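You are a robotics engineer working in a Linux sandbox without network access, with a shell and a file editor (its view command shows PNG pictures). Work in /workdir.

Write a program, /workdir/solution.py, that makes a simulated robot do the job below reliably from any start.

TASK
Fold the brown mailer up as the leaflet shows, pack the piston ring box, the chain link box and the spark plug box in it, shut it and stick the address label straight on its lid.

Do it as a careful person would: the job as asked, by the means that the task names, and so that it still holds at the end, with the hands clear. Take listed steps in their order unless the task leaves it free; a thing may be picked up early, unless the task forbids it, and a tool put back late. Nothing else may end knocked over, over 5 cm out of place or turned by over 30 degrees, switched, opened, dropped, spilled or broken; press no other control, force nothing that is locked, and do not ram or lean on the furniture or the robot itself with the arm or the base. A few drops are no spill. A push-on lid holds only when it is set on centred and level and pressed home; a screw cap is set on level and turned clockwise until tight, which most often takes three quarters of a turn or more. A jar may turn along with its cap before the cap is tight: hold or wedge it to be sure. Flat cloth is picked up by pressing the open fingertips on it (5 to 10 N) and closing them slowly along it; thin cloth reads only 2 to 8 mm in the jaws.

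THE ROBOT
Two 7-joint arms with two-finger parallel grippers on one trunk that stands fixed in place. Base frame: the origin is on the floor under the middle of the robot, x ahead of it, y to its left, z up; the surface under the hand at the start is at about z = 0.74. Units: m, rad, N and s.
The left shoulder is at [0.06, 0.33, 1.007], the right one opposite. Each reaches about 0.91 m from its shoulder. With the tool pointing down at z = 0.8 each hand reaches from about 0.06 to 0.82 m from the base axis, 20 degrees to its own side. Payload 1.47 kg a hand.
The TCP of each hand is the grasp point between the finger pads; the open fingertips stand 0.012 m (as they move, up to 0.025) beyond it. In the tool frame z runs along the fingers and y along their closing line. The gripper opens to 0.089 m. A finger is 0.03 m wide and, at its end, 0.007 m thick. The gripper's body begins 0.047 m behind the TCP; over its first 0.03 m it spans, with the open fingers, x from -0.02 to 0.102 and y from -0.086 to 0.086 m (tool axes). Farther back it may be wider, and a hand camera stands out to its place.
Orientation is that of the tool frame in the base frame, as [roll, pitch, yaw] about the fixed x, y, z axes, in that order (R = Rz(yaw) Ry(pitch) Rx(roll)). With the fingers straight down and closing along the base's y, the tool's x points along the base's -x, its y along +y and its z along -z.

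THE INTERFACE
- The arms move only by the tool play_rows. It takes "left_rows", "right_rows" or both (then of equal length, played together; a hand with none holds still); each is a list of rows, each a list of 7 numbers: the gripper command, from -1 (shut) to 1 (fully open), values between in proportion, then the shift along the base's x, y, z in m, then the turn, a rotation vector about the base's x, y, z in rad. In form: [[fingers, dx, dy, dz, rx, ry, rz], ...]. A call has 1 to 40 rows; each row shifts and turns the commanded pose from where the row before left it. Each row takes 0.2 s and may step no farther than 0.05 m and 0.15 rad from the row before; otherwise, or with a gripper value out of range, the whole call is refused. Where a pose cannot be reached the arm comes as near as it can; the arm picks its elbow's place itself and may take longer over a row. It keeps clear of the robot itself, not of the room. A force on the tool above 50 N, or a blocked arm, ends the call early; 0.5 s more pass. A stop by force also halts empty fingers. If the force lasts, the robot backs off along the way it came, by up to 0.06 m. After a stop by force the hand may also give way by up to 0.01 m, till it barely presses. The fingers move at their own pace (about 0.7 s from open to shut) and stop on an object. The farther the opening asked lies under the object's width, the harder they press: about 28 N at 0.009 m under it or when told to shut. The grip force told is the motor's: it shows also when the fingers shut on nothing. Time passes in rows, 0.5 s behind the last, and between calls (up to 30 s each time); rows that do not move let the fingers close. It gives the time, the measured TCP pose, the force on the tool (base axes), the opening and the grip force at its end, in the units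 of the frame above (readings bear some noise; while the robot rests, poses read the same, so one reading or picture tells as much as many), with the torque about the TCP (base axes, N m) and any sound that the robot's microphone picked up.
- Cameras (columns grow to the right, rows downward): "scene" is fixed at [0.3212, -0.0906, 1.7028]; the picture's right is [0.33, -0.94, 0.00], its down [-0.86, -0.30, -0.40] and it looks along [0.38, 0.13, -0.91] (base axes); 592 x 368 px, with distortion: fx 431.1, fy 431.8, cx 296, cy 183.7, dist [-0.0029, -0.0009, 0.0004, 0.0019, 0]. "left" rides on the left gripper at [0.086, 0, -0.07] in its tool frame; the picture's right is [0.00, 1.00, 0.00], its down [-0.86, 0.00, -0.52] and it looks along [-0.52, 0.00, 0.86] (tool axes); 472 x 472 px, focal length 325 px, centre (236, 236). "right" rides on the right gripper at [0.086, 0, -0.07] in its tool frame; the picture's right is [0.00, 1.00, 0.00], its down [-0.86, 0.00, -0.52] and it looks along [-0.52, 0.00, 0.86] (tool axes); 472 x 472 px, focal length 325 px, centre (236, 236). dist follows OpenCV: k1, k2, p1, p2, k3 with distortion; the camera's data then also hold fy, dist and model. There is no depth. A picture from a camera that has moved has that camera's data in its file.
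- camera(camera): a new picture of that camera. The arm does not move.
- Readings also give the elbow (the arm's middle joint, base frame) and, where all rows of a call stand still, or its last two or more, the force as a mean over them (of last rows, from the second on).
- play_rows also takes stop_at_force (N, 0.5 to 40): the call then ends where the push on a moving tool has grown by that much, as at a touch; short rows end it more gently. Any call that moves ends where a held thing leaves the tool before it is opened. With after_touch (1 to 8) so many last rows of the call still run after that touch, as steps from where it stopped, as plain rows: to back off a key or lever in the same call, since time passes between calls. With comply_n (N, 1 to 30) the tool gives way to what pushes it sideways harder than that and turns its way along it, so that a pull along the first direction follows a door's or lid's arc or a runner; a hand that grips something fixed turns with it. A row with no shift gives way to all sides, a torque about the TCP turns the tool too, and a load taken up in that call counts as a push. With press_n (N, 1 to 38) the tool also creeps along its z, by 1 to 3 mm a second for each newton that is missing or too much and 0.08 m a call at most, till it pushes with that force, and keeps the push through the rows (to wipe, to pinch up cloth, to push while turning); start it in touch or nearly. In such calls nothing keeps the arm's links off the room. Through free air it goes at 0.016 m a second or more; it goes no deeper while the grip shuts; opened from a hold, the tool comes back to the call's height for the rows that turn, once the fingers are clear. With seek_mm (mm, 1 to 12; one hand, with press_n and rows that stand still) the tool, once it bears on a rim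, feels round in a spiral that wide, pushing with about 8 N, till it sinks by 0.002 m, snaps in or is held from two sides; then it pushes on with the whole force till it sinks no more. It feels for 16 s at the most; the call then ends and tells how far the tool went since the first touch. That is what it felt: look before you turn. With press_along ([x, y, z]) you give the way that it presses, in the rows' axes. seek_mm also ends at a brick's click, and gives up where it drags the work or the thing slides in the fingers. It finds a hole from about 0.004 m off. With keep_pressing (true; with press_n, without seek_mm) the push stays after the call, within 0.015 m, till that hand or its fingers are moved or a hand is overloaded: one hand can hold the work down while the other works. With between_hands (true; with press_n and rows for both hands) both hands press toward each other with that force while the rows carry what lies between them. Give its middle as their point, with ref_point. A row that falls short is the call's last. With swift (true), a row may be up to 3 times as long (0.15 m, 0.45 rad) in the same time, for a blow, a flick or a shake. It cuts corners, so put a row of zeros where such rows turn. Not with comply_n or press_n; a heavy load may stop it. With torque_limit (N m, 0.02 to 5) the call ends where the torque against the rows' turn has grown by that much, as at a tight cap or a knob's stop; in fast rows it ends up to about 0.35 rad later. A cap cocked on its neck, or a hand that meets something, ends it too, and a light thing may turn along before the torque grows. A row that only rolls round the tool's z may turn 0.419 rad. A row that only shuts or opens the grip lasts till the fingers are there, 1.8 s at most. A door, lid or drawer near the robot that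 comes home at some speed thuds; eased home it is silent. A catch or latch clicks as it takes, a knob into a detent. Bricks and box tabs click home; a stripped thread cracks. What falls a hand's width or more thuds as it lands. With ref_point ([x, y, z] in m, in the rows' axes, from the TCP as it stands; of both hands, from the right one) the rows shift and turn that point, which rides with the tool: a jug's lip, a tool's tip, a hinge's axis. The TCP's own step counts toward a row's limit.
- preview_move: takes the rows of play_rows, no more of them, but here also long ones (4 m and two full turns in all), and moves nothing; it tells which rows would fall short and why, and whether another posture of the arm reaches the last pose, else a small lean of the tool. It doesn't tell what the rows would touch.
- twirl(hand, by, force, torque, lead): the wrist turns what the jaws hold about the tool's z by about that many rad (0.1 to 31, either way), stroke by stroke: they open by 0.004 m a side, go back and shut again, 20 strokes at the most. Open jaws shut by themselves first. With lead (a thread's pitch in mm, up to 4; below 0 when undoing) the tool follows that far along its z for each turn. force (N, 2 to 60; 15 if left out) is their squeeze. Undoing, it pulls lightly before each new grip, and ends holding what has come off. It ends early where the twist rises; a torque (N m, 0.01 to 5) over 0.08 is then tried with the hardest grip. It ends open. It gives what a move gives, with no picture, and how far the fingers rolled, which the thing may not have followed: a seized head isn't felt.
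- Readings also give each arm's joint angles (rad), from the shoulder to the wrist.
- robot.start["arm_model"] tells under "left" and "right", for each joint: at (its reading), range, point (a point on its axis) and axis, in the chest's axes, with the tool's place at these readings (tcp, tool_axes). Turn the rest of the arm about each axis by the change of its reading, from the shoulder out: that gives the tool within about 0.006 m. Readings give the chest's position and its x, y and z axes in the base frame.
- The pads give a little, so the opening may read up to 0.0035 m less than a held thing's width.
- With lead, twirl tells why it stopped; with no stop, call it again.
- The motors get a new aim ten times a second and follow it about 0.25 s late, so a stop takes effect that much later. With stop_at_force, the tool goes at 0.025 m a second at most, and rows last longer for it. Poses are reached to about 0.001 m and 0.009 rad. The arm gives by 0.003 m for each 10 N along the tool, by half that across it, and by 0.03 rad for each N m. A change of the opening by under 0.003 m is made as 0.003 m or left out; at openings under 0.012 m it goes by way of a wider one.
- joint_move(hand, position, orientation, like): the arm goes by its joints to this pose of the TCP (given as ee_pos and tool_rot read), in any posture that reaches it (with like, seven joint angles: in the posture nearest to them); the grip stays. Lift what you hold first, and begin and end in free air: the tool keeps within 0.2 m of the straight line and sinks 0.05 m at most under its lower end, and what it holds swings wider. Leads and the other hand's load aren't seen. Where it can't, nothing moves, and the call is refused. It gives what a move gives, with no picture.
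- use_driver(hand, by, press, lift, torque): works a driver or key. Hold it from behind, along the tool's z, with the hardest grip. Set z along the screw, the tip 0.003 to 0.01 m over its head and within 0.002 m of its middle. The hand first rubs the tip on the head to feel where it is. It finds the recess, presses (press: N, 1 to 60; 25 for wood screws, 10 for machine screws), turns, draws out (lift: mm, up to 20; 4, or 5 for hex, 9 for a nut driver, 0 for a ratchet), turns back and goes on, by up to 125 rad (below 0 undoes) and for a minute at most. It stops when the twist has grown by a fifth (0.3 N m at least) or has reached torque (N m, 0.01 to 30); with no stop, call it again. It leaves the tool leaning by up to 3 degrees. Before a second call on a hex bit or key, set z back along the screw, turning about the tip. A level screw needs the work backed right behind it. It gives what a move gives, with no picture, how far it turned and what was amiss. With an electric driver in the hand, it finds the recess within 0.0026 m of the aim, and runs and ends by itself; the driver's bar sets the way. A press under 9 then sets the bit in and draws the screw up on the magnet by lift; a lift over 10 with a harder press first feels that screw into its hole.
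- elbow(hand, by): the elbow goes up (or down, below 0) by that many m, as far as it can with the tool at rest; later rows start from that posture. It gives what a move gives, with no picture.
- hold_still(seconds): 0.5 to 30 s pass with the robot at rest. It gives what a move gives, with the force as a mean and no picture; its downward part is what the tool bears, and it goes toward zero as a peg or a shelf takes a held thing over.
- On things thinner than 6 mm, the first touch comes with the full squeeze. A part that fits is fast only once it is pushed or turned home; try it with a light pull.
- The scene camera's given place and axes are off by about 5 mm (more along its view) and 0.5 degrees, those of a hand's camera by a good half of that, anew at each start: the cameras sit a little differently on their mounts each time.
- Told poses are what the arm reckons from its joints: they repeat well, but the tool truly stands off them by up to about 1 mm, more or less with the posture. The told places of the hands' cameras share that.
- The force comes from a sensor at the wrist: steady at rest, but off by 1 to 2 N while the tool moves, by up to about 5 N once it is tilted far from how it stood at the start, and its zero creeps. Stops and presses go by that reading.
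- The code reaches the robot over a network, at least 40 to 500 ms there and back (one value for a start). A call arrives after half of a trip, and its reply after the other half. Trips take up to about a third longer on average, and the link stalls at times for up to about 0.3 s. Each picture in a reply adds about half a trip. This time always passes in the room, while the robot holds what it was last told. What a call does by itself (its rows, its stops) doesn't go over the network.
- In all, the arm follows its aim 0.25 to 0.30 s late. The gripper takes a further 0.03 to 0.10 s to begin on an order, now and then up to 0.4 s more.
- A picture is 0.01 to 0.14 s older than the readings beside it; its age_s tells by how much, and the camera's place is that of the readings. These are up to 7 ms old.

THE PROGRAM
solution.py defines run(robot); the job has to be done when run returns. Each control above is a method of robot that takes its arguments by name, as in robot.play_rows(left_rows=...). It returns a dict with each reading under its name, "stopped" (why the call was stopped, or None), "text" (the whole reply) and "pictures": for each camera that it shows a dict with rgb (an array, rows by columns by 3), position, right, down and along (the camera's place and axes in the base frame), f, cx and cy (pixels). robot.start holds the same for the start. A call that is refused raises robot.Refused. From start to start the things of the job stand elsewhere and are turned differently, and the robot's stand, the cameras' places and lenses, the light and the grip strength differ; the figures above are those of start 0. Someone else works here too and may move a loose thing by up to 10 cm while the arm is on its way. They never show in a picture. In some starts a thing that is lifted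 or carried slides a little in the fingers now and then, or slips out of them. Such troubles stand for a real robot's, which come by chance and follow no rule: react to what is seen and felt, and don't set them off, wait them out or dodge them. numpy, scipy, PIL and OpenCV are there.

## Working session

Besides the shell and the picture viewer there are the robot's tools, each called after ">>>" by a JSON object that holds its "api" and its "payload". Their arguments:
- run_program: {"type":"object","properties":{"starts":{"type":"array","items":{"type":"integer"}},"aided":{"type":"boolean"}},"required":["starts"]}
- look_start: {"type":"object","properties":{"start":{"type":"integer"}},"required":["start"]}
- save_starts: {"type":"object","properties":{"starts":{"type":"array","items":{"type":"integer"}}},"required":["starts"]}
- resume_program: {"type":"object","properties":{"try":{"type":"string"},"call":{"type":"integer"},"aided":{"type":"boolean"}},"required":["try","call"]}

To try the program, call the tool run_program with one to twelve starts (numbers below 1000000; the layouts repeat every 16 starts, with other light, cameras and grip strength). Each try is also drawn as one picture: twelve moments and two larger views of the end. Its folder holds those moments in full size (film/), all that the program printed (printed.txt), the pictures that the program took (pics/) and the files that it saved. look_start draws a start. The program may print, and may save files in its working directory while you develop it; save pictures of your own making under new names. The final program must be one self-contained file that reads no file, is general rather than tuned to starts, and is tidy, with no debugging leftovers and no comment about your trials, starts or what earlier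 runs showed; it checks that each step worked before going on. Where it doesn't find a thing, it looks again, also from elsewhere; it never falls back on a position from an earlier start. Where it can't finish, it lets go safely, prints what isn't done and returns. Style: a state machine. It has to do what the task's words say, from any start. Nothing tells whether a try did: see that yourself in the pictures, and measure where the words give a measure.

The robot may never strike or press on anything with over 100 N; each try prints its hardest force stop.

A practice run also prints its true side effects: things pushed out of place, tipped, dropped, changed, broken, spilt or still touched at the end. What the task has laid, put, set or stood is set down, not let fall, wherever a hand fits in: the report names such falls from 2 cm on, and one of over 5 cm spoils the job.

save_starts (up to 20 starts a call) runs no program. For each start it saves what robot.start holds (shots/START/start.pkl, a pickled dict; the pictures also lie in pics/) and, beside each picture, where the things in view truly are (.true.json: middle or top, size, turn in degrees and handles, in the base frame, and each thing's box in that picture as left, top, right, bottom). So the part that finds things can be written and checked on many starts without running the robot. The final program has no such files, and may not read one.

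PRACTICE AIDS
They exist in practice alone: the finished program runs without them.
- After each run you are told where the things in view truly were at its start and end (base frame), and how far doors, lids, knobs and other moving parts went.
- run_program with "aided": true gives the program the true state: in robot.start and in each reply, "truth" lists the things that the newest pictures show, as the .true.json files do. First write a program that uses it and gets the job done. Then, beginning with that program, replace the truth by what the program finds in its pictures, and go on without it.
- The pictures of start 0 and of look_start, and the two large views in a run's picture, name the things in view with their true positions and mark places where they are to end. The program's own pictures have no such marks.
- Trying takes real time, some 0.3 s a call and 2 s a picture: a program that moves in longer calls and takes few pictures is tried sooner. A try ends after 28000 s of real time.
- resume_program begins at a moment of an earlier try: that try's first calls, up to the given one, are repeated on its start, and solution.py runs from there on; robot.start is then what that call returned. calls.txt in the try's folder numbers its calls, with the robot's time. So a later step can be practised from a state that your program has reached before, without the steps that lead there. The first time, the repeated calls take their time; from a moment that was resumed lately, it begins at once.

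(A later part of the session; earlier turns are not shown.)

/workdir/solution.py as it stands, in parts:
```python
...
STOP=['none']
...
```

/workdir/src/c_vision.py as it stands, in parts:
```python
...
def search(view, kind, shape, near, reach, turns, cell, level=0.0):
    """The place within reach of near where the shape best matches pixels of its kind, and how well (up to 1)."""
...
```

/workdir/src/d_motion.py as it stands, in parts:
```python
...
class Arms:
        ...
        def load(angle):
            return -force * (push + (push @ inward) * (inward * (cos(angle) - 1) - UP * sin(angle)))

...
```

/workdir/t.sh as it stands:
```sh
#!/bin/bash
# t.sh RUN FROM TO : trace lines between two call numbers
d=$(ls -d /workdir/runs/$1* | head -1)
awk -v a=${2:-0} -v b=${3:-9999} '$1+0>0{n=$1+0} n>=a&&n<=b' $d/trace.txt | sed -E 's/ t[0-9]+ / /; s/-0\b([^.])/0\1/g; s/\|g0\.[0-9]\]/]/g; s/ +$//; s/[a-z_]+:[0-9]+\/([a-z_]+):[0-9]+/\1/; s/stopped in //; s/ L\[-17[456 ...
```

>>> {"api": "run_program", "payload": {"starts": [1,2,4,5,6,7], "aided": true}}

```text
start 1: the program ran to its end; ended at 1425 s after 559 calls; force stops 0; side effects: parcel label is still touched; picture: runs/090_start1/film.png
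truly, at the start (base frame, m): brown mailer middle [0.454, -0.142, 0.741], turned -81.0 degrees; piston ring box middle [0.708, 0.054, 0.748], turned 110.0 degrees; brown mailer inside top [0.458, -0.141, 0.743], turned -81.0 degrees; chain link box middle [0.571, 0.142, 0.748], turned -66.0 degrees; spark plug box middle [0.624, 0.244, 0.75], turned -107.0 degrees; address label middle [0.594, -0.346, 0.815], turned -84.0 degrees; brown mailer front wall middle [0.37, -0.155, 0.741], turned to 0.0 degrees (shut 90.0, open 0.0); brown mailer right front ear middle [0.387, -0.264, 0.741], turned to -0.0 degrees (shut 90.0, open 0.0); brown mailer right outer wall middle [0.472, -0.263, 0.741], turned to -0.0 degrees (shut 90.0, open 0.0); brown mailer back wall middle [0.539, -0.129, 0.741], turned to -0.0 degrees (shut 90.0, open 0.0); brown mailer right wall top middle [0.478, -0.297, 0.741], turned to 0.0 degrees (shut 90.0, open 0.0); brown mailer right back ear middle [0.554, -0.239, 0.741], turned to 0.0 degrees (shut 90.0, open 0.0); brown mailer left front ear middle [0.354, -0.044, 0.741], turned to -0.0 degrees (shut 90.0, open 0.0); brown mailer left outer wall middle [0.435, -0.021, 0.741], turned to -0.0 degrees (shut 90.0, open 0.0); brown mailer right inner wall middle [0.483, -0.331, 0.741], turned to 0.0 degrees (shut 90.0, open 0.0); brown mailer left back ear middle [0.52, -0.019, 0.741], turned to 0.0 degrees (shut 90.0, open 0.0)
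truly, at the end (base frame, m): brown mailer middle [0.438, -0.015, 0.741], turned -88.0 degrees; address label middle [0.44, -0.038, 0.868], turned -84.0 degrees; brown mailer right wall top middle [0.44, -0.103, 0.805], turned to 81.6 degrees (shut 90.0, open 0.0); brown mailer lid middle [0.438, -0.015, 0.802], turned to 91.4 degrees (shut 90.0, open 0.0); brown mailer right lid wing middle [0.441, -0.092, 0.779], turned to 96.3 degrees (shut 90.0, open 0.0); brown mailer right inner wall middle [0.44, -0.099, 0.775], turned to 97.7 degrees (shut 90.0, open 0.0); brown mailer right front ear middle [0.409, -0.104, 0.772], turned to 89.5 degrees (shut 90.0, open 0.0); brown mailer right outer wall middle [0.44, -0.106, 0.773], turned to 89.6 degrees (shut 90.0, open 0.0); brown mailer front wall middle [0.383, -0.017, 0.773], turned to 89.3 degrees (shut 90.0, open 0.0); brown mailer tuck flap middle [0.386, -0.017, 0.772], turned to 88.2 degrees (shut 90.0, open 0.0); brown mailer back wall middle [0.491, -0.014, 0.773], turned to 91.1 degrees (shut 90.0, open 0.0); brown mailer left wall top middle [0.435, 0.072, 0.805], turned to 78.3 degrees (shut 90.0, open 0.0); brown mailer left lid wing middle [0.437, 0.063, 0.779], turned to 93.9 degrees (shut 90.0, open 0.0); brown mailer left inner wall middle [0.435, 0.069, 0.775], turned to 100.9 degrees (shut 90.0, open 0.0); brown mailer left outer wall middle [0.435, 0.076, 0.773], turned to 89.7 degrees (shut 90.0, open 0.0); new cylinder head middle [0.567, 0.378, 0.766], turned -90.0 degrees
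truly, parts that move: brown mailer front wall turns from 90 (shut) to 0 (open) degrees: 0 at the start, 0 to 149.4 on the way, 89.3 at the end; brown mailer right front ear turns from 90 (shut) to 0 (open) degrees: -0 at the start, -38.1 to 151.2 on the way, 89.5 at the end; brown mailer right outer wall turns from 90 (shut) to 0 (open) degrees: -0 at the start, -0 to 90.5 on the way, 89.6 at the end; brown mailer back wall turns from 90 (shut) to 0 (open) degrees: -0 at the start, -0 to 153.7 on the way, 91.1 at the end; brown mailer right wall top turns from 90 (shut) to 0 (open) degrees: 0 at the start, -0.2 to 85.4 on the way, 81.6 at the end; brown mailer right back ear turns from 90 (shut) to 0 (open) degrees: 0 at the start, -53.5 to 151.1 on the way, 89.5 at the end; brown mailer left front ear turns from 90 (shut) to 0 (open) degrees: -0 at the start, -38.1 to 153.5 on the way, 89.5 at the end; brown mailer left outer wall turns from 90 (shut) to 0 (open) degrees: -0 at the start, -0.1 to 90.5 on the way, 89.7 at the end
lay_label@547:a move was cut short (out of reach); lay_label@551:a move was cut short (out of reach); lay_label@555:a move was cut short (out of reach); lay_label@559:a move was cut short (out of reach); END; recover; 559

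start 2: the program ran to its end; ended at 1329 s after 630 calls; force stops 1, the hardest at 50 N; side effects: none; picture: runs/090_start2/film.png
truly, at the start (base frame, m): brown mailer middle [0.335, -0.14, 0.741], turned -88.0 degrees; piston ring box middle [0.631, -0.004, 0.748], turned 128.0 degrees; brown mailer inside top [0.339, -0.14, 0.743], turned -88.0 degrees; chain link box middle [0.602, 0.131, 0.748], turned 57.0 degrees; spark plug box middle [0.347, 0.248, 0.75], turned 26.0 degrees; address label middle [0.588, -0.335, 0.815], turned -90.0 degrees; brown mailer right back ear middle [0.422, -0.249, 0.741], turned to 0.0 degrees (shut 90.0, open 0.0); brown mailer back wall middle [0.42, -0.138, 0.741], turned to -0.0 degrees (shut 90.0, open 0.0); brown mailer right outer wall middle [0.338, -0.263, 0.741], turned to -0.0 degrees (shut 90.0, open 0.0); brown mailer right lid wing middle [0.507, -0.238, 0.741], turned to 0.0 degrees (shut 90.0, open 0.0); brown mailer lid middle [0.504, -0.135, 0.741], turned to -0.0 degrees (shut 90.0, open 0.0); brown mailer right wall top middle [0.339, -0.297, 0.741], turned to 0.0 degrees (shut 90.0, open 0.0); brown mailer left inner wall middle [0.329, 0.051, 0.741], turned to 0.0 degrees (shut 90.0, open 0.0); brown mailer right inner wall middle [0.34, -0.332, 0.741], turned to 0.0 degrees (shut 90.0, open 0.0); new cylinder barrel middle [0.34, 0.378, 0.778], turned -90.0 degrees; brown mailer left wall top middle [0.33, 0.017, 0.741], turned to 0.0 degrees (shut 90.0, open 0.0)
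truly, at the end (base frame, m): brown mailer middle [0.414, -0.006, 0.741], turned -91.0 degrees; address label middle [0.411, -0.026, 0.804], turned -92.0 degrees; brown mailer left wall top middle [0.415, 0.081, 0.805], turned to 79.9 degrees (shut 90.0, open 0.0); brown mailer right wall top middle [0.413, -0.094, 0.805], turned to 81.5 degrees (shut 90.0, open 0.0); brown mailer left lid wing middle [0.416, 0.071, 0.779], turned to 93.8 degrees (shut 90.0, open 0.0); brown mailer right lid wing middle [0.414, -0.084, 0.779], turned to 94.9 degrees (shut 90.0, open 0.0); brown mailer left outer wall middle [0.415, 0.085, 0.773], turned to 89.6 degrees (shut 90.0, open 0.0); brown mailer right outer wall middle [0.413, -0.097, 0.773], turned to 89.6 degrees (shut 90.0, open 0.0); brown mailer left inner wall middle [0.414, 0.077, 0.775], turned to 99.4 degrees (shut 90.0, open 0.0); brown mailer right inner wall middle [0.413, -0.09, 0.775], turned to 97.7 degrees (shut 90.0, open 0.0); brown mailer lid middle [0.414, -0.006, 0.802], turned to 91.5 degrees (shut 90.0, open 0.0); brown mailer back wall middle [0.467, -0.007, 0.773], turned to 91.0 degrees (shut 90.0, open 0.0); brown mailer front wall middle [0.359, -0.006, 0.773], turned to 89.3 degrees (shut 90.0, open 0.0); brown mailer tuck flap middle [0.362, -0.006, 0.772], turned to 88.1 degrees (shut 90.0, open 0.0); new cylinder barrel middle [0.34, 0.378, 0.778], turned -90.0 degrees; new cylinder head middle [0.467, 0.378, 0.766], turned -90.0 degrees
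truly, parts that move: brown mailer right back ear turns from 90 (shut) to 0 (open) degrees: 0 at the start, -55.3 to 151.6 on the way, 89.5 at the end; brown mailer back wall turns from 90 (shut) to 0 (open) degrees: -0 at the start, -0 to 154.2 on the way, 91 at the end; brown mailer right outer wall turns from 90 (shut) to 0 (open) degrees: -0 at the start, -0.1 to 90.5 on the way, 89.6 at the end; brown mailer right lid wing turns from 90 (shut) to 0 (open) degrees: 0 at the start, -1.2 to 160 on the way, 94.9 at the end; brown mailer lid turns from 90 (shut) to 0 (open) degrees: -0 at the start, -64.6 to 91.5 on the way, 91.5 at the end; brown mailer right wall top turns from 90 (shut) to 0 (open) degrees: 0 at the start, -0.3 to 84.7 on the way, 81.5 at the end; brown mailer left inner wall turns from 90 (shut) to 0 (open) degrees: 0 at the start, 0 to 154.4 on the way, 99.4 at the end; brown mailer right inner wall turns from 90 (shut) to 0 (open) degrees: 0 at the start, 0 to 154.5 on the way, 97.7 at the end
END; None; 630

start 4: the program ran to its end; ended at 1512 s after 674 calls; force stops 0; side effects: none; picture: runs/090_start4/film.png
truly, at the start (base frame, m): brown mailer middle [0.493, 0.032, 0.741], turned -105.0 degrees; piston ring box middle [0.447, 0.277, 0.748], turned 59.0 degrees; brown mailer inside top [0.496, 0.031, 0.743], turned -105.0 degrees; chain link box middle [0.565, 0.304, 0.748], turned -15.0 degrees; spark plug box middle [0.659, 0.267, 0.75], turned -49.0 degrees; address label middle [0.555, -0.32, 0.815], turned -98.0 degrees; brown mailer right outer wall middle [0.462, -0.086, 0.741], turned to -0.0 degrees (shut 90.0, open 0.0); brown mailer right wall top middle [0.453, -0.12, 0.741], turned to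 0.0 degrees (shut 90.0, open 0.0); brown mailer right inner wall middle [0.444, -0.153, 0.741], turned to 0.0 degrees (shut 90.0, open 0.0); brown mailer right front ear middle [0.383, -0.054, 0.741], turned to -0.0 degrees (shut 90.0, open 0.0); brown mailer right back ear middle [0.546, -0.096, 0.741], turned to 0.0 degrees (shut 90.0, open 0.0); brown mailer front wall middle [0.41, 0.054, 0.741], turned to 0.0 degrees (shut 90.0, open 0.0); brown mailer back wall middle [0.575, 0.011, 0.741], turned to -0.0 degrees (shut 90.0, open 0.0); brown mailer right lid wing middle [0.631, -0.11, 0.741], turned to 0.0 degrees (shut 90.0, open 0.0); brown mailer left front ear middle [0.439, 0.161, 0.741], turned to -0.0 degrees (shut 90.0, open 0.0); brown mailer lid middle [0.657, -0.01, 0.741], turned to -0.0 degrees (shut 90.0, open 0.0)
truly, at the end (base frame, m): brown mailer middle [0.439, 0.011, 0.741], turned -92.0 degrees; address label middle [0.436, -0.008, 0.804], turned -93.0 degrees; brown mailer left wall top middle [0.442, 0.099, 0.805], turned to 81.3 degrees (shut 90.0, open 0.0); brown mailer right wall top middle [0.436, -0.076, 0.805], turned to 76.7 degrees (shut 90.0, open 0.0); brown mailer left lid wing middle [0.443, 0.089, 0.779], turned to 94.1 degrees (shut 90.0, open 0.0); brown mailer right lid wing middle [0.437, -0.066, 0.779], turned to 96.4 degrees (shut 90.0, open 0.0); brown mailer left outer wall middle [0.442, 0.102, 0.773], turned to 89.6 degrees (shut 90.0, open 0.0); brown mailer right outer wall middle [0.435, -0.08, 0.773], turned to 89.7 degrees (shut 90.0, open 0.0); brown mailer left inner wall middle [0.442, 0.095, 0.775], turned to 98.0 degrees (shut 90.0, open 0.0); brown mailer right inner wall middle [0.436, -0.073, 0.775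], turned to 102.5 degrees (shut 90.0, open 0.0); brown mailer lid middle [0.439, 0.011, 0.802], turned to 91.5 degrees (shut 90.0, open 0.0); brown mailer back wall middle [0.492, 0.009, 0.773], turned to 91.0 degrees (shut 90.0, open 0.0); brown mailer front wall middle [0.385, 0.013, 0.773], turned to 89.4 degrees (shut 90.0, open 0.0); brown mailer tuck flap middle [0.388, 0.013, 0.772], turned to 88.1 degrees (shut 90.0, open 0.0); label feeder middle [0.603, -0.326, 0.777], turned -98.0 degrees; new cylinder barrel middle [0.44, 0.478, 0.778], turned -90.0 degrees
truly, parts that move: brown mailer right outer wall turns from 90 (shut) to 0 (open) degrees: -0 at the start, -0.1 to 90.5 on the way, 89.7 at the end; brown mailer right wall top turns from 90 (shut) to 0 (open) degrees: 0 at the start, -1 to 82.4 on the way, 76.7 at the end; brown mailer right inner wall turns from 90 (shut) to 0 (open) degrees: 0 at the start, -0.1 to 154.6 on the way, 102.5 at the end; brown mailer right front ear turns from 90 (shut) to 0 (open) degrees: -0 at the start, -32 to 150.1 on the way, 89.5 at the end; brown mailer right back ear turns from 90 (shut) to 0 (open) degrees: 0 at the start, -56.4 to 152.4 on the way, 89.5 at the end; brown mailer front wall turns from 90 (shut) to 0 (open) degrees: 0 at the start, 0 to 148 on the way, 89.4 at the end; brown mailer back wall turns from 90 (shut) to 0 (open) degrees: -0 at the start, -0 to 154.5 on the way, 91 at the end; brown mailer right lid wing turns from 90 (shut) to 0 (open) degrees: 0 at the start, -1.1 to 162.5 on the way, 96.4 at the end
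ears@205:an ear stands out; ears@241:an ear stands out; END; None; 674

start 5: the program ran to its end; ended at 1243 s after 571 calls; force stops 0; side effects: parcel label is still touched; parcel lid is still touched; picture: runs/090_start5/film.png
truly, at the start (base frame, m): brown mailer middle [0.454, -0.033, 0.741], turned -110.0 degrees; piston ring box middle [0.74, 0.177, 0.748], turned -54.0 degrees; brown mailer inside top [0.458, -0.034, 0.743], turned -110.0 degrees; chain link box middle [0.598, 0.235, 0.748], turned -109.0 degrees; spark plug box middle [0.447, 0.219, 0.75], turned -153.0 degrees; address label middle [0.577, -0.332, 0.815], turned -113.0 degrees; brown mailer right outer wall middle [0.413, -0.148, 0.741], turned to -0.0 degrees (shut 90.0, open 0.0); brown mailer right wall top middle [0.401, -0.181, 0.741], turned to 0.0 degrees (shut 90.0, open 0.0); brown mailer right inner wall middle [0.39, -0.213, 0.741], turned to 0.0 degrees (shut 90.0, open 0.0); brown mailer right back ear middle [0.496, -0.166, 0.741], turned to 0.0 degrees (shut 90.0, open 0.0); brown mailer right front ear middle [0.338, -0.109, 0.741], turned to -0.0 degrees (shut 90.0, open 0.0); brown mailer right lid wing middle [0.58, -0.187, 0.741], turned to 0.0 degrees (shut 90.0, open 0.0); brown mailer back wall middle [0.535, -0.062, 0.741], turned to -0.0 degrees (shut 90.0, open 0.0); brown mailer front wall middle [0.374, -0.004, 0.741], turned to 0.0 degrees (shut 90.0, open 0.0); brown mailer left front ear middle [0.413, 0.1, 0.741], turned to -0.0 degrees (shut 90.0, open 0.0); brown mailer left inner wall middle [0.519, 0.147, 0.741], turned to 0.0 degrees (shut 90.0, open 0.0)
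truly, at the end (base frame, m): brown mailer middle [0.441, -0.001, 0.741], turned -90.0 degrees; address label middle [0.439, -0.021, 0.809], turned -90.0 degrees; brown mailer right wall top middle [0.44, -0.089, 0.805], turned to 80.8 degrees (shut 90.0, open 0.0); brown mailer right front ear middle [0.41, -0.088, 0.772], turned to 89.5 degrees (shut 90.0, open 0.0); brown mailer right lid wing middle [0.442, -0.078, 0.779], turned to 95.8 degrees (shut 90.0, open 0.0); brown mailer lid middle [0.441, -0.001, 0.802], turned to 91.5 degrees (shut 90.0, open 0.0); brown mailer front wall middle [0.386, -0.001, 0.773], turned to 89.4 degrees (shut 90.0, open 0.0); brown mailer tuck flap middle [0.389, -0.001, 0.772], turned to 88.1 degrees (shut 90.0, open 0.0); brown mailer right inner wall middle [0.44, -0.085, 0.775], turned to 98.5 degrees (shut 90.0, open 0.0); brown mailer right outer wall middle [0.44, -0.092, 0.773], turned to 89.6 degrees (shut 90.0, open 0.0); brown mailer back wall middle [0.494, -0.001, 0.773], turned to 91.0 degrees (shut 90.0, open 0.0); brown mailer left wall top middle [0.441, 0.087, 0.805], turned to 78.1 degrees (shut 90.0, open 0.0); brown mailer left lid wing middle [0.443, 0.077, 0.779], turned to 94.5 degrees (shut 90.0, open 0.0); brown mailer left inner wall middle [0.441, 0.083, 0.775], turned to 101.1 degrees (shut 90.0, open 0.0); brown mailer left outer wall middle [0.441, 0.09, 0.773], turned to 89.7 degrees (shut 90.0, open 0.0); label feeder middle [0.621, -0.351, 0.777], turned -113.0 degrees
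truly, parts that move: brown mailer right outer wall turns from 90 (shut) to 0 (open) degrees: -0 at the start, -0 to 90.5 on the way, 89.6 at the end; brown mailer right wall top turns from 90 (shut) to 0 (open) degrees: 0 at the start, -1.1 to 84.8 on the way, 80.8 at the end; brown mailer right inner wall turns from 90 (shut) to 0 (open) degrees: 0 at the start, 0 to 154.7 on the way, 98.5 at the end; brown mailer right back ear turns from 90 (shut) to 0 (open) degrees: 0 at the start, -47.3 to 150.5 on the way, 89.5 at the end; brown mailer right front ear turns from 90 (shut) to 0 (open) degrees: -0 at the start, -32.3 to 152.6 on the way, 89.5 at the end; brown mailer right lid wing turns from 90 (shut) to 0 (open) degrees: 0 at the start, -1.1 to 161.5 on the way, 95.8 at the end; brown mailer back wall turns from 90 (shut) to 0 (open) degrees: -0 at the start, -0 to 151.9 on the way, 91 at the end; brown mailer front wall turns from 90 (shut) to 0 (open) degrees: 0 at the start, 0 to 148.1 on the way, 89.4 at the end
lay_label@562:a move was cut short (stopped in row 4 (right hand): the arm; recover@565:a move was cut short (out of reach); recover@568:a move was cut short (out of reach); recover@571:a move was cut short (out of reach); END; recover; 571

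start 6: the program ran to its end; ended at 1378 s after 645 calls; force stops 0; side effects: none; picture: runs/090_start6/film.png
truly, at the start (base frame, m): brown mailer middle [0.583, -0.064, 0.741], turned -56.0 degrees; piston ring box middle [0.78, 0.231, 0.748], turned 53.0 degrees; brown mailer inside top [0.586, -0.062, 0.743], turned -56.0 degrees; chain link box middle [0.65, 0.247, 0.748], turned 176.0 degrees; spark plug box middle [0.55, 0.238, 0.75], turned -31.0 degrees; address label middle [0.746, -0.373, 0.815], turned -63.0 degrees; brown mailer right front ear middle [0.575, -0.203, 0.741], turned to -0.0 degrees (shut 90.0, open 0.0); brown mailer front wall middle [0.512, -0.111, 0.741], turned to 0.0 degrees (shut 90.0, open 0.0); brown mailer right outer wall middle [0.651, -0.165, 0.741], turned to -0.0 degrees (shut 90.0, open 0.0); brown mailer right wall top middle [0.671, -0.194, 0.741], turned to 0.0 degrees (shut 90.0, open 0.0); brown mailer right inner wall middle [0.69, -0.223, 0.741], turned to 0.0 degrees (shut 90.0, open 0.0); brown mailer left inner wall middle [0.476, 0.095, 0.741], turned to 0.0 degrees (shut 90.0, open 0.0); brown mailer right back ear middle [0.715, -0.109, 0.741], turned to 0.0 degrees (shut 90.0, open 0.0); brown mailer left wall top middle [0.495, 0.067, 0.741], turned to 0.0 degrees (shut 90.0, open 0.0); brown mailer left front ear middle [0.451, -0.018, 0.741], turned to -0.0 degrees (shut 90.0, open 0.0); brown mailer back wall middle [0.654, -0.016, 0.741], turned to -0.0 degrees (shut 90.0, open 0.0)
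truly, at the end (base frame, m): brown mailer middle [0.52, 0.002, 0.741], turned -98.0 degrees; address label middle [0.514, -0.018, 0.804], turned -100.0 degrees; brown mailer right wall top middle [0.507, -0.085, 0.805], turned to 76.8 degrees (shut 90.0, open 0.0); brown mailer left wall top middle [0.533, 0.089, 0.805], turned to 78.6 degrees (shut 90.0, open 0.0); brown mailer right lid wing middle [0.51, -0.075, 0.779], turned to 95.8 degrees (shut 90.0, open 0.0); brown mailer left lid wing middle [0.533, 0.079, 0.779], turned to 94.2 degrees (shut 90.0, open 0.0); brown mailer right outer wall middle [0.507, -0.088, 0.773], turned to 89.7 degrees (shut 90.0, open 0.0); brown mailer left outer wall middle [0.533, 0.092, 0.773], turned to 89.7 degrees (shut 90.0, open 0.0); brown mailer right inner wall middle [0.508, -0.081, 0.775], turned to 102.4 degrees (shut 90.0, open 0.0); brown mailer left inner wall middle [0.532, 0.085, 0.775], turned to 100.6 degrees (shut 90.0, open 0.0); brown mailer lid middle [0.521, 0.002, 0.802], turned to 91.5 degrees (shut 90.0, open 0.0); brown mailer back wall middle [0.573, -0.006, 0.773], turned to 91.0 degrees (shut 90.0, open 0.0); brown mailer front wall middle [0.466, 0.01, 0.773], turned to 89.4 degrees (shut 90.0, open 0.0); brown mailer tuck flap middle [0.469, 0.009, 0.772], turned to 88.1 degrees (shut 90.0, open 0.0); new cylinder barrel middle [0.54, 0.428, 0.778], turned -90.0 degrees; new cylinder head middle [0.667, 0.428, 0.766], turned -90.0 degrees
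truly, parts that move: brown mailer right front ear turns from 90 (shut) to 0 (open) degrees: -0 at the start, -34 to 151.7 on the way, 89.5 at the end; brown mailer front wall turns from 90 (shut) to 0 (open) degrees: 0 at the start, -2.9 to 148.4 on the way, 89.4 at the end; brown mailer right outer wall turns from 90 (shut) to 0 (open) degrees: -0 at the start, -0 to 90.5 on the way, 89.7 at the end; brown mailer right wall top turns from 90 (shut) to 0 (open) degrees: 0 at the start, -0.8 to 81.7 on the way, 76.8 at the end; brown mailer right inner wall turns from 90 (shut) to 0 (open) degrees: 0 at the start, 0 to 154.7 on the way, 102.4 at the end; brown mailer left inner wall turns from 90 (shut) to 0 (open) degrees: 0 at the start, 0 to 154.6 on the way, 100.6 at the end; brown mailer right back ear turns from 90 (shut) to 0 (open) degrees: 0 at the start, -51.7 to 152.7 on the way, 89.5 at the end; brown mailer left wall top turns from 90 (shut) to 0 (open) degrees: 0 at the start, -1 to 80.9 on the way, 78.6 at the end
END; None; 645

start 7: the program ran to its end; ended at 1413 s after 599 calls; force stops 0; side effects: none; picture: runs/090_start7/film.png
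truly, at the start (base frame, m): brown mailer middle [0.565, 0.049, 0.741], turned -79.0 degrees; piston ring box middle [0.747, 0.393, 0.748], turned 114.0 degrees; brown mailer inside top [0.569, 0.05, 0.743], turned -79.0 degrees; chain link box middle [0.714, 0.302, 0.748], turned -113.0 degrees; spark plug box middle [0.537, 0.347, 0.75], turned -12.0 degrees; address label middle [0.692, -0.225, 0.815], turned -80.0 degrees; new cylinder barrel middle [0.49, 0.578, 0.778], turned -90.0 degrees; brown mailer left inner wall middle [0.527, 0.237, 0.741], turned to 0.0 degrees (shut 90.0, open 0.0); brown mailer right front ear middle [0.505, -0.077, 0.741], turned to -0.0 degrees (shut 90.0, open 0.0); brown mailer left wall top middle [0.534, 0.203, 0.741], turned to 0.0 degrees (shut 90.0, open 0.0); brown mailer front wall middle [0.482, 0.032, 0.741], turned to 0.0 degrees (shut 90.0, open 0.0); new cylinder head middle [0.617, 0.578, 0.766], turned -90.0 degrees; brown mailer right outer wall middle [0.59, -0.071, 0.741], turned to -0.0 degrees (shut 90.0, open 0.0); brown mailer right wall top middle [0.596, -0.105, 0.741], turned to 0.0 degrees (shut 90.0, open 0.0); brown mailer right inner wall middle [0.603, -0.139, 0.741], turned to 0.0 degrees (shut 90.0, open 0.0); brown mailer left outer wall middle [0.541, 0.169, 0.741], turned to -0.0 degrees (shut 90.0, open 0.0)
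truly, at the end (base frame, m): brown mailer middle [0.467, -0.005, 0.741], turned -90.0 degrees; address label middle [0.463, -0.024, 0.804], turned -92.0 degrees; brown mailer right wall top middle [0.466, -0.092, 0.805], turned to 79.3 degrees (shut 90.0, open 0.0); brown mailer left wall top middle [0.467, 0.083, 0.805], turned to 81.0 degrees (shut 90.0, open 0.0); brown mailer right lid wing middle [0.468, -0.082, 0.779], turned to 95.5 degrees (shut 90.0, open 0.0); brown mailer right outer wall middle [0.466, -0.096, 0.773], turned to 89.7 degrees (shut 90.0, open 0.0); brown mailer left lid wing middle [0.469, 0.073, 0.779], turned to 94.9 degrees (shut 90.0, open 0.0); brown mailer left outer wall middle [0.467, 0.086, 0.773], turned to 89.6 degrees (shut 90.0, open 0.0); brown mailer right inner wall middle [0.466, -0.089, 0.775], turned to 99.9 degrees (shut 90.0, open 0.0); brown mailer left inner wall middle [0.467, 0.079, 0.775], turned to 98.2 degrees (shut 90.0, open 0.0); brown mailer lid middle [0.467, -0.005, 0.802], turned to 91.5 degrees (shut 90.0, open 0.0); brown mailer back wall middle [0.52, -0.005, 0.773], turned to 91.0 degrees (shut 90.0, open 0.0); brown mailer front wall middle [0.412, -0.004, 0.773], turned to 89.4 degrees (shut 90.0, open 0.0); brown mailer tuck flap middle [0.415, -0.004, 0.772], turned to 88.1 degrees (shut 90.0, open 0.0); label feeder middle [0.736, -0.216, 0.777], turned -81.0 degrees
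truly, parts that move: brown mailer left inner wall turns from 90 (shut) to 0 (open) degrees: 0 at the start, 0 to 154.6 on the way, 98.2 at the end; brown mailer right front ear turns from 90 (shut) to 0 (open) degrees: -0 at the start, -37 to 153.6 on the way, 89.5 at the end; brown mailer left wall top turns from 90 (shut) to 0 (open) degrees: 0 at the start, -0.9 to 84.9 on the way, 81 at the end; brown mailer front wall turns from 90 (shut) to 0 (open) degrees: 0 at the start, -2.7 to 149.1 on the way, 89.4 at the end; brown mailer right outer wall turns from 90 (shut) to 0 (open) degrees: -0 at the start, -0.1 to 90.5 on the way, 89.7 at the end; brown mailer right wall top turns from 90 (shut) to 0 (open) degrees: 0 at the start, 0 to 83.4 on the way, 79.3 at the end; brown mailer right inner wall turns from 90 (shut) to 0 (open) degrees: 0 at the start, -0.1 to 154.6 on the way, 99.9 at the end; brown mailer left outer wall turns from 90 (shut) to 0 (open) degrees: -0 at the start, -0 to 90.5 on the way, 89.6 at the end
END; None; 599
```

```bash
cd /workdir; W=170 ./t.sh 090_start1 543 551; W=170 ./t.sh 090_start5 553 566; grep -h "FIT -\?[0-9]\.[0-9] " runs/090*/trace.txt; sed -n 1,200p runs/090_start4/trace.txt | grep -n "" >/dev/null; W=150 ./t.sh 090_start4 184 205 | grep -v "look\|home"
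```

```text
543 take_labe:1552 L[-517 -89 250|0 0 0|g88.4] R[29 -16 103|-2 1 -1] M -346 -118 -5 0
544 take_labe:1554 L[-517 -89 250|0 0 0|g88.4] R[25 -16 168|-1 2 -1] M -346 -118 -5 0
STATE lay_label 544 -1
545 home R[361 133 168|-1 1 0] M 0 1 0 0
  LOOK (-1,) err 0.1 -1.1 -0.3 cpu0.4
547 lay_label:1570 R[54 -7 141|-1 1 0] M 0 1 0 0  right hand out of reach, approached as far as the arm can: row 16 (row 16: joint 1, 6 at its end (1 is at the shoulder);
TROUBLE a move was cut short (out of reach)
STATE recover 547 -1
548 back_off R[55 -39 165|-1 1 0] M 0 1 0 0
STATE lay_label 548 -1
549 home R[55 -39 165|-1 1 0] M 0 1 0 0
  LOOK (-1,) err 0.1 -1.0 -0.6 cpu0.5
551 lay_label:1570 R[54 -6 141|-1 2 0] M 0 1 1 0  right hand out of reach, approached as far as the arm can: row 4 (row 4: joint 1, 6 at its end (1 is at the shoulder); s
TROUBLE a move was cut short (out of reach)
STATE recover 551 -1
553 lay_label:1573 L[10 -5 245|1 -1 0] R[53 -9 124|-1 0 0] M 1 0 0 0
  FIT 0.4 1.5 0.8 -5.7 -6.4 unsure 0.1 0.2 0.2 0.3 0.4 met 0.93
555 lay_label:1580 L[-100 10 200|1 0 0] R[53 -9 124|-1 0 0] M 1 0 0 0
  LOOK (-1,) err -0.2 -0.9 -0.3 cpu0.8
557 lay_label:1582 L[-100 10 200|1 -1 0] R[53 -9 98|-1 0 0] M 0 1 0 0
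558 lay_label:1583 L[-100 10 200|1 0 0] R[53 -18 72|-2 0 0] M 0 1 0 0
559 lay_label:1585 L[0 15 76|1 -1 -1] R[53 -18 72|-1 0 0] M 0 1 0 0
560 lay_label:1586 L[0 16 72|-1 -4 8] R[53 -18 72|-1 1 0] M 0 1 0 0
561 lay_label:1587 L[0 16 72|-1 -4 8] R[53 -19 75|-2 1 0|g10.0] M 0 1 0 0
562 lay_label:1588 L[0 16 73|0 -2 1] R[53 -26 74|-1 0 0|g10.0] M 0 1 0 0 row 4 (right hand): the arm was blocked (arm near
TROUBLE a move was cut short (row 4 (right hand): the arm was blocked (arm near the robot's body); the commanded pose is now the measured one)
STATE recover 562 -1
563 back_off L[-19 16 120|1 -1 0] R[53 -26 74|-1 0 0|g10.0] M 0 1 0 0
564 grip L[-19 16 119|1 -1 -1] R[53 -26 75|-1 1 2|g15.5] M 0 1 0 0
565 back_off L[-19 16 119|1 -1 -1] R[53 -27 75|-2 1 1|g15.5] M 0 1 0 0  right hand out of reach, approached as far as the arm can: row 1 (row 1: the arm would meet the ro
TROUBLE a move was cut short (out of reach)
STATE recover 565 -1
566 back_off L[-40 15 154|1 -1 -1] R[53 -27 75|-1 1 2|g15.5] M 0 1 0 0
  FIT 1.2 1.3 0.5 -5.5 -6.3 unsure 0.1 0.2 0.2 0.2 0.4 met 0.93
  FIT 0.7 0.5 0.6 -5.4 -5.9 unsure 0.1 0.2 0.2 0.2 0.3 met 0.95
  FIT 9.3 436.4 -3.3 unsure 0.1 0.1 0.2 met 0.96
  FIT 0.4 1.5 0.8 -5.7 -6.4 unsure 0.1 0.2 0.2 0.3 0.4 met 0.93
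  FIT -1.4 2.8 0.2 -5.8 -5.4 unsure 0.1 0.2 0.3 0.2 0.4 met 0.97
  FIT 2.2 2.7 0.9 -5.3 -5.8 unsure 0.1 0.2 0.2 0.2 0.4 met 0.95
184 ears:1259 L[-36 -5 4|-1 0 26] R[131 106 31|4 -5 28] M -1 -1 0 0
185 ears:1260 L[-36 -5 4|-3 -1 28] R[102 19 14|0 1 0] M -2 -1 0 0
186 ears:1262 L[-36 -5 4|-3 -2 28] R[62 23 12|1 0 -1] M -2 -1 0 0
187 wait L[-36 -4 4|-3 -1 28] R[62 23 12|0 1 0] M -1 -1 0 0
188 ears:1264 L[-36 -5 4|-3 -1 28] R[135 -11 18|0 1 0] M -1 -1 0 0
189 ears:1266 L[-36 -4 4|-1 -1 27] R[126 -99 13|0 0 0] M -1 -1 0 0
190 ears:1267 L[-36 -5 4|-1 -1 28] R[101 -20 13|2 1 0] M -1 -1 0 0 FR=84 Rfr=85
191 ears:1269 L[-36 -5 4|-1 -1 27] R[61 -23 12|1 1 0] M -1 -1 0 0 Rfr=150
192 wait L[-36 -5 4|-1 -1 27] R[61 -23 12|1 1 0] M -1 -1 0 0
193 ears:1271 L[-36 -4 4|-1 -1 28] R[134 -11 21|0 1 0] M -1 -1 0 0 FR=83 Rfr=89
194 ears:1273 L[-36 -5 4|-1 -1 27] R[130 -10 99|0 0 0] M -1 -1 0 0
195 right_wal L[-36 -5 4|-1 0 27] R[88 -47 82|0 1 0] M -1 -1 0 0
196 right_wal L[-36 -4 4|-1 0 27] R[89 -26 80|0 0 0] M -1 -1 0 0 FR=86
197 right_wal L[-36 -4 4|-1 0 28] R[89 47 83|0 1 0] M -1 -1 0 0
198 right_wal L[-36 -4 4|-1 0 27] R[88 26 80|0 1 -1] M -1 -1 0 0 BA=84
200 straighte L[-36 -4 4|-1 0 27] M -1 -1 0 0  joint_move
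  LOOK (1,) err 0.1 0.4 -0.0 FR=87/86 Lfr=-16/-15 Rfr=90/89 BA=85/84 LI=-32/-31 TU=1/1 Lba=-27/-27 Rba=-27/-28 cpu1.2
TROUBLE an ear stands out
STATE recover 205 1
```

```bash
cd /workdir; cat clr.py | cut -c1-220; grep -h "^goal" runs/090*/trace.txt runs/089*/trace.txt | cut -c1-40 | uniq; python3 - <<'P'
import json,glob,numpy as np
for s in range(16):
    f=glob.glob(f'shots/{s}/**/*scene*.true.json',recursive=True)
    if not f: continue
    t=json.load(open(f[0])); t=t if isinstance(t,list) else t.get('things',t)
    d={x['name']:x for x in t}
    g=lambda n:(f"{n[:9]} {-d[n]['centre'][1]*1000:.0f},{d[n]['centre'][0]*1000:.0f},{d[n].get('yaw',0)+90:.0f}" if n in d else '')
    print(s,g('address label'),g('new cylinder barrel'),g('brown mailer'), d['label feeder'].get('size') if 'label feeder' in d and s==3 else '')
P
```

```text
import numpy as np, cv2
from lib import axes, short, rx, ry, rz
P={'base':[(-89.5,-54),(89.5,-54),(89.5,54),(-89.5,54)],
 'fw':[(-87.5,-54),(87.5,-54),(87.5,-115),(-87.5,-115)],'bw':[(-87.5,54),(87.5,54),(87.5,117.2),(-87.5,117.2)],
 'lid':[(-79.5,117.2),(79.5,117.2),(79.5,221.6),(-79.5,221.6)],'tuck':[(-74.5,221.6),(74.5,221.6),(74.5,260),(69,272),(56,277),(-56,277),(-69,272),(-74.5,260)],
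 'fe':[(87.5,-56.5),(132.5,-56.5),(136,-60),(136,-98),(111.5,-112),(87.5,-113)],'be':[(87.5,57),(132.5,57),(136,60.5),(136,98),(111.5,112),(87.5,114)],
 'wg':[(79.5,120),(90,122),(105,131),(120,146),(132.5,164),(132.5,195),(79.5,214.5)],
 'ow':[(91,-55.5),(154,-55.5),(154,55.5),(91,55.5)],'wt':[(154,-51.5),(160.7,-51.5),(160.7,51.5),(154,51.5)],'iw':[(160.7,-51.5),(222,-48.5),(222,48.5),(160.7,51.5)]}
H={'fw':('base','x',-54,-1),'bw':('base','x',54,1),'lid':('bw','x',117.2,1),'tuck':('lid','x',221.6,1),'fe':('fw','y',87.5,-1),'be':('bw','y',87.5,-1),'wg':('lid','y',79.5,-1),'ow':('base','y',91,-1),'wt':('ow','y',154,-
def panels(A):
    out={}
    for s,pre in((1,'r'),(-1,'l')):
        T={'base':(np.eye(3),np.array([0,0,1.5]))}
        for k,(par,ax,at,sg) in H.items():
            a=A.get(pre+k,A.get(k,0))*sg; R=rx(a) if ax=='x' else ry(a); c=np.array([0,at,0.]) if ax=='x' else np.array([at,0,0.])
            R0,t0=T[par]; T[k]=(R0@R,R0@(c-R@c)+t0)
        for k,(R,t) in T.items():
            M=np.diag([s,1,1]); side=k in('fe','be','wg','ow','wt','iw')
            if side or s==1: out[(pre if side else '')+k]=(M@R,M@t,np.array(P[k],np.float32))
    return out
def boxpts(x,y,h,step=4):
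    g=[np.linspace(a,b,max(2,int(abs(b-a)/step)+2)) for a,b in(x,y,h)]
    G=np.stack(np.meshgrid(*g,indexing='ij'),-1); m=np.ones(G.shape[:3],bool); m[1:-1,1:-1,1:-1]=False; return G[m]
def gripper(gap=0):
    g=gap/2; s=short(gap); tip=[];rest=[]
    for sg in(1,-1):
        tip+=[boxpts((-15,15),(sg*g,sg*(g+4.8)),(s,s+2),2),boxpts((-15,15),(sg*g,sg*(g+7)),(s+2,s+12),3),boxpts((-15,15),(sg*g,sg*(g+13)),(s+12,s+36))]
        rest+=[boxpts((-15,15),(sg*(g+4),sg*(g+21)),(s+36,s+50)),boxpts((-15,15),(sg*(g+8),sg*(g+33)),(s+50,s+67)),boxpts((-20,20),(0,sg*(50+0.8*g)),(74+s*0.5,105))]
    rest+=[boxpts((-40,40),(-50,50),(102,175),6),boxpts((-55,-30),(-25,25),(110,165),6),boxpts((62,108),(-23,23),(76,125)),boxpts((30,70),(-15,15),(105,135),6),boxpts((-45,45),(-45,45),(175,300),10)]
    f=lambda L:np.vstack(L)*[1,1,-1]
    return f(tip),f(rest)
def world(q,gap=0): return [G@axes(q).T+q[:3] for G in gripper(gap)]
def dist(pts,pan):
    R,t,poly=pan; L=(pts-t)@R; a=poly; b=np.roll(poly,-1,0); d=b-a
    u=np.clip(((L[:,None,:2]-a)*d).sum(-1)/(d*d).sum(-1),0,1); e=np.linalg.norm(L[:,None,:2]-a-u[...,None]*d,axis=-1).min(1)
    c=d[:,0]*(L[:,None,1]-a[:,1])-d[:,1]*(L[:,None,0]-a[:,0]); ins=(c>=0).all(1)|(c<=0).all(1)
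    return (np.hypot(np.where(ins,0,e),np.maximum(np.abs(L[:,2])-1.5,0))).min()
def check(q,A,gap=0,other=None,lim=10,tag=''):
    q=np.array(q,float); tip,rest=world(q,gap); pn=panels(A); o=[]
    for k,p in pn.items():
        a,b=dist(tip,p),dist(rest,p)
        if a<lim: o.append(f'tip-{k} {a:.0f}')
        if b<lim: o.append(f'BODY-{k} {b:.0f}')
    if rest[:,2].min()<lim: o.append(f'BODY-table {rest[:,2].min():.0f}')
    if tip[:,2].min()<2: o.append(f'tip-table {tip[:,2].min():.0f}')
    if other is not None:
        from scipy.spatial import cKDTree
        d=cKDTree(np.vstack(world(np.array(other[0],float),other[1]))).query(np.vstack([tip,rest]))[0].min()
        if d<20: o.append(f'HAND {d:.0f}')
    print(tag,np.round(q).astype(int).tolist(),'; '.join(o))
def touch(q,A,key,lo,hi,gap=0,name=None):
    """smallest angle of hinge key from hi downward at which the panel meets the finger"""
    tip,rest=world(np.array(q,float),gap); pts=np.vstack([tip,rest])
    for a in np.arange(hi,lo,-1.):
        if dist(pts,panels({**A,key:a})[name or key])<0.6: return a
goal [ 10. 450.   0.] edge 350.0 0.2 -0.
goal [ -5. 420.   0.] edge 250.0 -1.4 -0
goal [  0. 450.   0.] edge 350.0 0.1 -0.
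goal [  0.  447.5   0. ] edge 347.5 0.4 
goal [  0. 495.   0.] edge 445.0 -0.3 -0
goal [  0. 450.   0.] edge 400.0 0.2 0.2
goal [  0. 495.   0.] edge 445.0 0.2 -0.
goal [  0. 450.   0.] edge 350.0 -0.1 -0
goal [-10. 450.   0.] edge 350.0 0.1 -0.
0 address l 266,710,-10 new cylin -478,540,0 brown mai -88,573,-25 
1 address l 346,594,6  brown mai 142,454,9 
2 address l 335,588,0 new cylin -378,340,0 brown mai 140,335,2 
3 address l 201,636,-34 new cylin -528,440,0 brown mai 11,561,105 [0.12, 0.118, 0.075]
4 address l 320,555,-8  brown mai -32,493,-15 
5 address l 332,577,-23  brown mai 33,454,-20 
6 address l 373,746,27  brown mai 64,583,34 
7 address l 225,692,10 new cylin -578,490,0 brown mai -49,565,11 
8 address l 229,713,-13 new cylin -528,490,0 brown mai -48,614,-35 
9 address l 214,660,-31 new cylin -528,440,0 brown mai -109,480,12 
10 address l 377,534,-5 new cylin -428,490,0 brown mai 90,562,-23 
11 address l 333,642,-32 new cylin -428,490,0 brown mai 12,572,-18 
12 address l 335,699,34 new cylin -478,490,0 brown mai -1,585,61 
13 address l 281,638,-24 new cylin -428,440,0 brown mai 53,459,-4 
14 address l 234,582,-28 new cylin -528,440,0 brown mai -63,528,-1 
15 address l 324,692,-7  brown mai -33,562,-17 
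```

```bash
cd /workdir; grep "STATE\|TROUBLE" runs/090_start6/trace.txt | cut -c7-40 | tr '\n' ';'; echo; cat > big.py <<'P'
import sys,re,glob
for d in sorted(glob.glob(f'/workdir/runs/{sys.argv[1]}*')):
    last=None; out=[]; st=''
    for l in open(d+'/trace.txt'):
        if l.startswith('STATE'): st=l.split()[1]
        if l.startswith('  LOOK'):
            last=None; e=re.search(r'err (\S+) (\S+) (\S+)',l)
            if e and (max(abs(float(e[1])),abs(float(e[2])))>2.2 or abs(float(e[3]))>1.2): out.append(f'{n} {st} LOOKERR {e[0]}')
            continue
        m=re.match(r'(\d+) t\d+ (\S+) L\[[^|]*\|([^|]*)\|[^]]*\] R\[[^|]*\|([^|]*)\|[^]]*\] M (\S+) (\S+) (\S+) (\S+)',l)
        if not m: continue
        n=m[1]; p=[float(x) for x in m.groups()[4:]]
        if st not in('survey','clear_table','square_up','pack','take_label') and last and not m[2].startswith(('home','revi')) and (max(abs(a-b) for a,b in zip(p[:2],last))>5 or abs(p[2]-last[2])>2.5 or p[3]>2.5) and abs(p[0])<150 and abs(last[0])<150: out.append(f'{n} {m[2]} M {last}->{p}')
        if 'passed its' in l or 'blocked' in l or 'out of reach' in l: out.append(f'{n} {m[2]} STOP {l[m.end():][:90].strip()}')
        last=p
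    print(d[-12:],*out[:int(sys.argv[2]) if len(sys.argv)>2 else 12],sep='\n  ')
P
python3 big.py 090 8
```

```text
survey 0 1;clear_table 33 1;clear_table 45 1;square_up 45 1;front_wall 94 1;back_wall 130 1;ears 190 1;side_wall 221 1;lock_side 261 1;ears 287 -1;side_wall 318 -1;lock_side 357 -1;shift_mailer 384 -1;pack 395 -1;pack 407 -1;pack 430 -1;pack 461 -1;fold_wing 483 1;fold_wing 507 -1;shut 531 -1;take_label 575 -1;lay_label 584 -1;smooth_label 603 -1;
s/090_start1
  547 lay_label:1570 STOP right hand out of reach, approached as far as the arm can: row 16 (row 16: joint 1, 6 at
  551 lay_label:1570 STOP right hand out of reach, approached as far as the arm can: row 4 (row 4: joint 1, 6 at i
  555 lay_label:1570 STOP right hand out of reach, approached as far as the arm can: row 4 (row 4: joint 1, 6 at i
  559 lay_label:1570 STOP right hand out of reach, approached as far as the arm can: row 4 (row 4: joint 1, 6 at i
s/090_start2
s/090_start4
s/090_start5
  481 fold_wing:1465 M [-0.0, -1.0, -0.0, 2.0]->[-1.0, -3.0, -0.0, 3.0]
  562 lay_label:1588 STOP stopped in row 4 (right hand): the arm was blocked (arm near
  565 recover:1659/back_off:1654 STOP right hand out of reach, approached as far as the arm can: row 1 (row 1: the arm would m
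  568 recover:1659/back_off:1654 STOP right hand out of reach, approached as far as the arm can: row 1 (row 1: the arm would m
  571 recover:1659/back_off:1654 STOP right hand out of reach, approached as far as the arm can: row 1 (row 1: the arm would m
s/090_start6
  594 lay_label LOOKERR err 0.3 -2.3 -0.8
s/090_start7
  450 fold_wing:1465 M [1.0, -1.0, 0.0, 2.0]->[1.0, -3.0, 0.0, 3.0]
  451 fold_wing:1467/wait:590 M [1.0, -3.0, 0.0, 3.0]->[1.0, -3.0, 0.0, 3.0]
  452 fold_wing:1468 M [1.0, -3.0, 0.0, 3.0]->[1.0, -3.0, 0.0, 3.0]
```

```bash
cd /workdir; W=140 ./t.sh 090_start6 384 395 | grep -v "home\|straig"; W=120 ./t.sh 090_start6 483 575 | awk '{m=$0; sub(/.* M /,"",m); split(m,a," "); if (a[3]!=p && $0~/ M /) print; if ($0~/ M /) p=a[3]}' | head -20; grep -c . runs/090_start2/trace.txt; grep -n "force" runs/090_start2/trace.txt | grep -v changed | cut -c1-200 | head -3
```

```text
385 hold_fron R[70 -54 111|-1 1 0|g24.0] M 1 1 0 0
386 hold_fron R[30 -55 47|0 1 0|g24.0] M 1 1 0 0
387 grip R[30 -55 47|-1 1 0|g3.2/25] M 1 0 0 0 FR=90
  LOOK (-1,) err -0.7 -0.8 -0.3 LI=-33/-36 TU=2/1 cpu0.4
389 shift_mai:1434 L[-172 -26 250|0 0 0|g23.7] R[30 -55 47|0 -1 5|g3.2/25] M 1 -1 0 0
390 grip L[-172 -26 250|0 0 0|g23.7] R[30 -55 47|0 1 0|g14.1] M 1 -1 0 0
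391 free_fron L[-172 -26 250|0 0 0|g23.7] R[130 -86 130|-1 1 0|g14.1] M 1 -1 0 0
  LOOK () err -0.3 0.1 0.2 LI=-33/-35 TU=1/1 cpu0.9
STATE pack 395 -1
484 hold_fron R[70 -54 110|-1 1 0|g24.0] M 1 0 1 0
486 grip R[30 -55 46|0 0 0|g2.9/25] M 1 0 0 0 Rin=102
493 free_fron L[-15 54 188|0 0 0|g2.9/25] R[130 -86 131|-1 1 0|g14.1] M 0 0 1 2
510 grip L[-30 -55 46|0 0 0|g2.9/25] R[175 13 250|-1 0 1] M 0 -1 0 0
512 hold_lid L[-30 -55 46|1 0 0|g2.9/25] R[28 81 256|-1 0 1|g88.8] M 1 -1 1 0
514 hold_lid L[-30 -55 46|0 0 0|g2.9/25] R[28 53 185|-1 1 0|g30.4] M 1 -1 0 0 LI=-7
548 free_fron L[-130 -85 130|0 0 0|g14.1] R[15 53 179|0 0 2|g46.1] M -1 1 -1 0 Rri=77
550 shut:1503 L[-191 90 170|0 0 0|g88.8] R[16 -18 145|-1 -2 2|g46.1] M 1 3 0 0 LI=38 TU=79
609
13:17 t48 survey:985 L[-601 290 340|-0 0 0|g0.0] R[132 326 3|-0 0 1|g0.0] M 140 335 2 0 stopped in row 13 (right hand): the force on the tool change 
96:99 t197 square_up:1044 L[-191 417 4|-1 -2 3|g0.0] R[51 332 3|0 0 2|g0.0] M 2 418 0 0 stopped in row 6 (right hand): the force on the tool passed  
```

```bash
cd /workdir; W=120 ./t.sh 090_start6 395 700 | awk '{m=$0; sub(/.* M /,"",m); split(m,a," "); if ($0~/ M / && $0!~/pick|pack|park|set_down|grip|take_l/ && (a[3]>=2||a[3]<=-2)) print}' | head -12;  W=120 ./t.sh 090_start6 556 575 | cut -c1-110
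```

```text
448 home L[-251 -10 95|0 0 -1|g32.0/27] M -4 8 -7 0
577 straighte L[-569 112 251|0 1 0|g88.8] R[32 -50 200|-1 0 0|g21.6] M -440 -9 -38 0  joint_move
556 track L[0 71 25|0 3 0|g88.8] R[15 -25 79|0 -4 3|g47.2/2] M 0 1 0 0 LI=64
557 shut:1507 L[0 71 25|0 0 0|g88.8] R[15 -30 80|-1 0 2|g46.4] M 2 -2 0 0 LI=66 TU=105
558 shut:1508 L[0 71 25|0 0 0|g88.8] R[15 -38 73|-2 1 2|g60.0] M 1 -3 0 0 LI=69
559 shut:1509 L[-191 95 120|0 0 0|g88.8] R[15 -39 73|-2 0 2|g60.0] M 1 -4 0 0
560 shut:1510 L[-190 95 120|0 0 0|g88.8] R[15 -58 67|-1 1 3|g88.8] M 1 -6 0 0 LI=75 TU=101
561 shut:1512 L[-190 95 120|0 0 0|g88.8] R[15 -58 57|-1 0 3|g89.3] M 1 -6 0 0 LI=84 TU=95
562 shut:1512 L[-190 95 120|0 0 0|g88.8] R[15 -59 51|-1 -1 2|g89.3] M 1 -6 0 0 LI=91 TU=89
563 shut:1512 L[-190 95 120|0 0 0|g88.8] R[15 -57 49|0 0 5|g89.6] M 1 -6 0 0
564 shut:1512 L[-190 95 120|0 0 0|g88.8] R[15 -55 48|0 2 7|g89.9/3] M 1 -6 0 0
565 wait L[-190 95 120|0 0 0|g88.8] R[15 -55 48|0 2 7|g89.9/2] M 0 -6 0 0
566 shut:1516 L[-190 95 120|0 0 0|g88.8] R[15 -59 74|-1 0 0|g88.8] M 0 -6 0 0
567 home M 0 -6 0 0
568 straighte M 0 -6 0 0  joint_move
569 look L[-175 -70 250|0 0 0|g88.8] R[175 -70 250|-1 0 1|g88.8] M 0 -6 0 0
572 look L[-176 90 250|0 0 0|g88.8] R[175 90 250|-1 0 0|g88.8] M 0 -6 0 0
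575 look M 0 -6 0 0
  LOOK () err -0.1 -1.9 -0.5 LI=92/91 TU=108/88 Rwi=101/96 Lwi=95/94 cpu2.6
STATE take_label 575 -1
```

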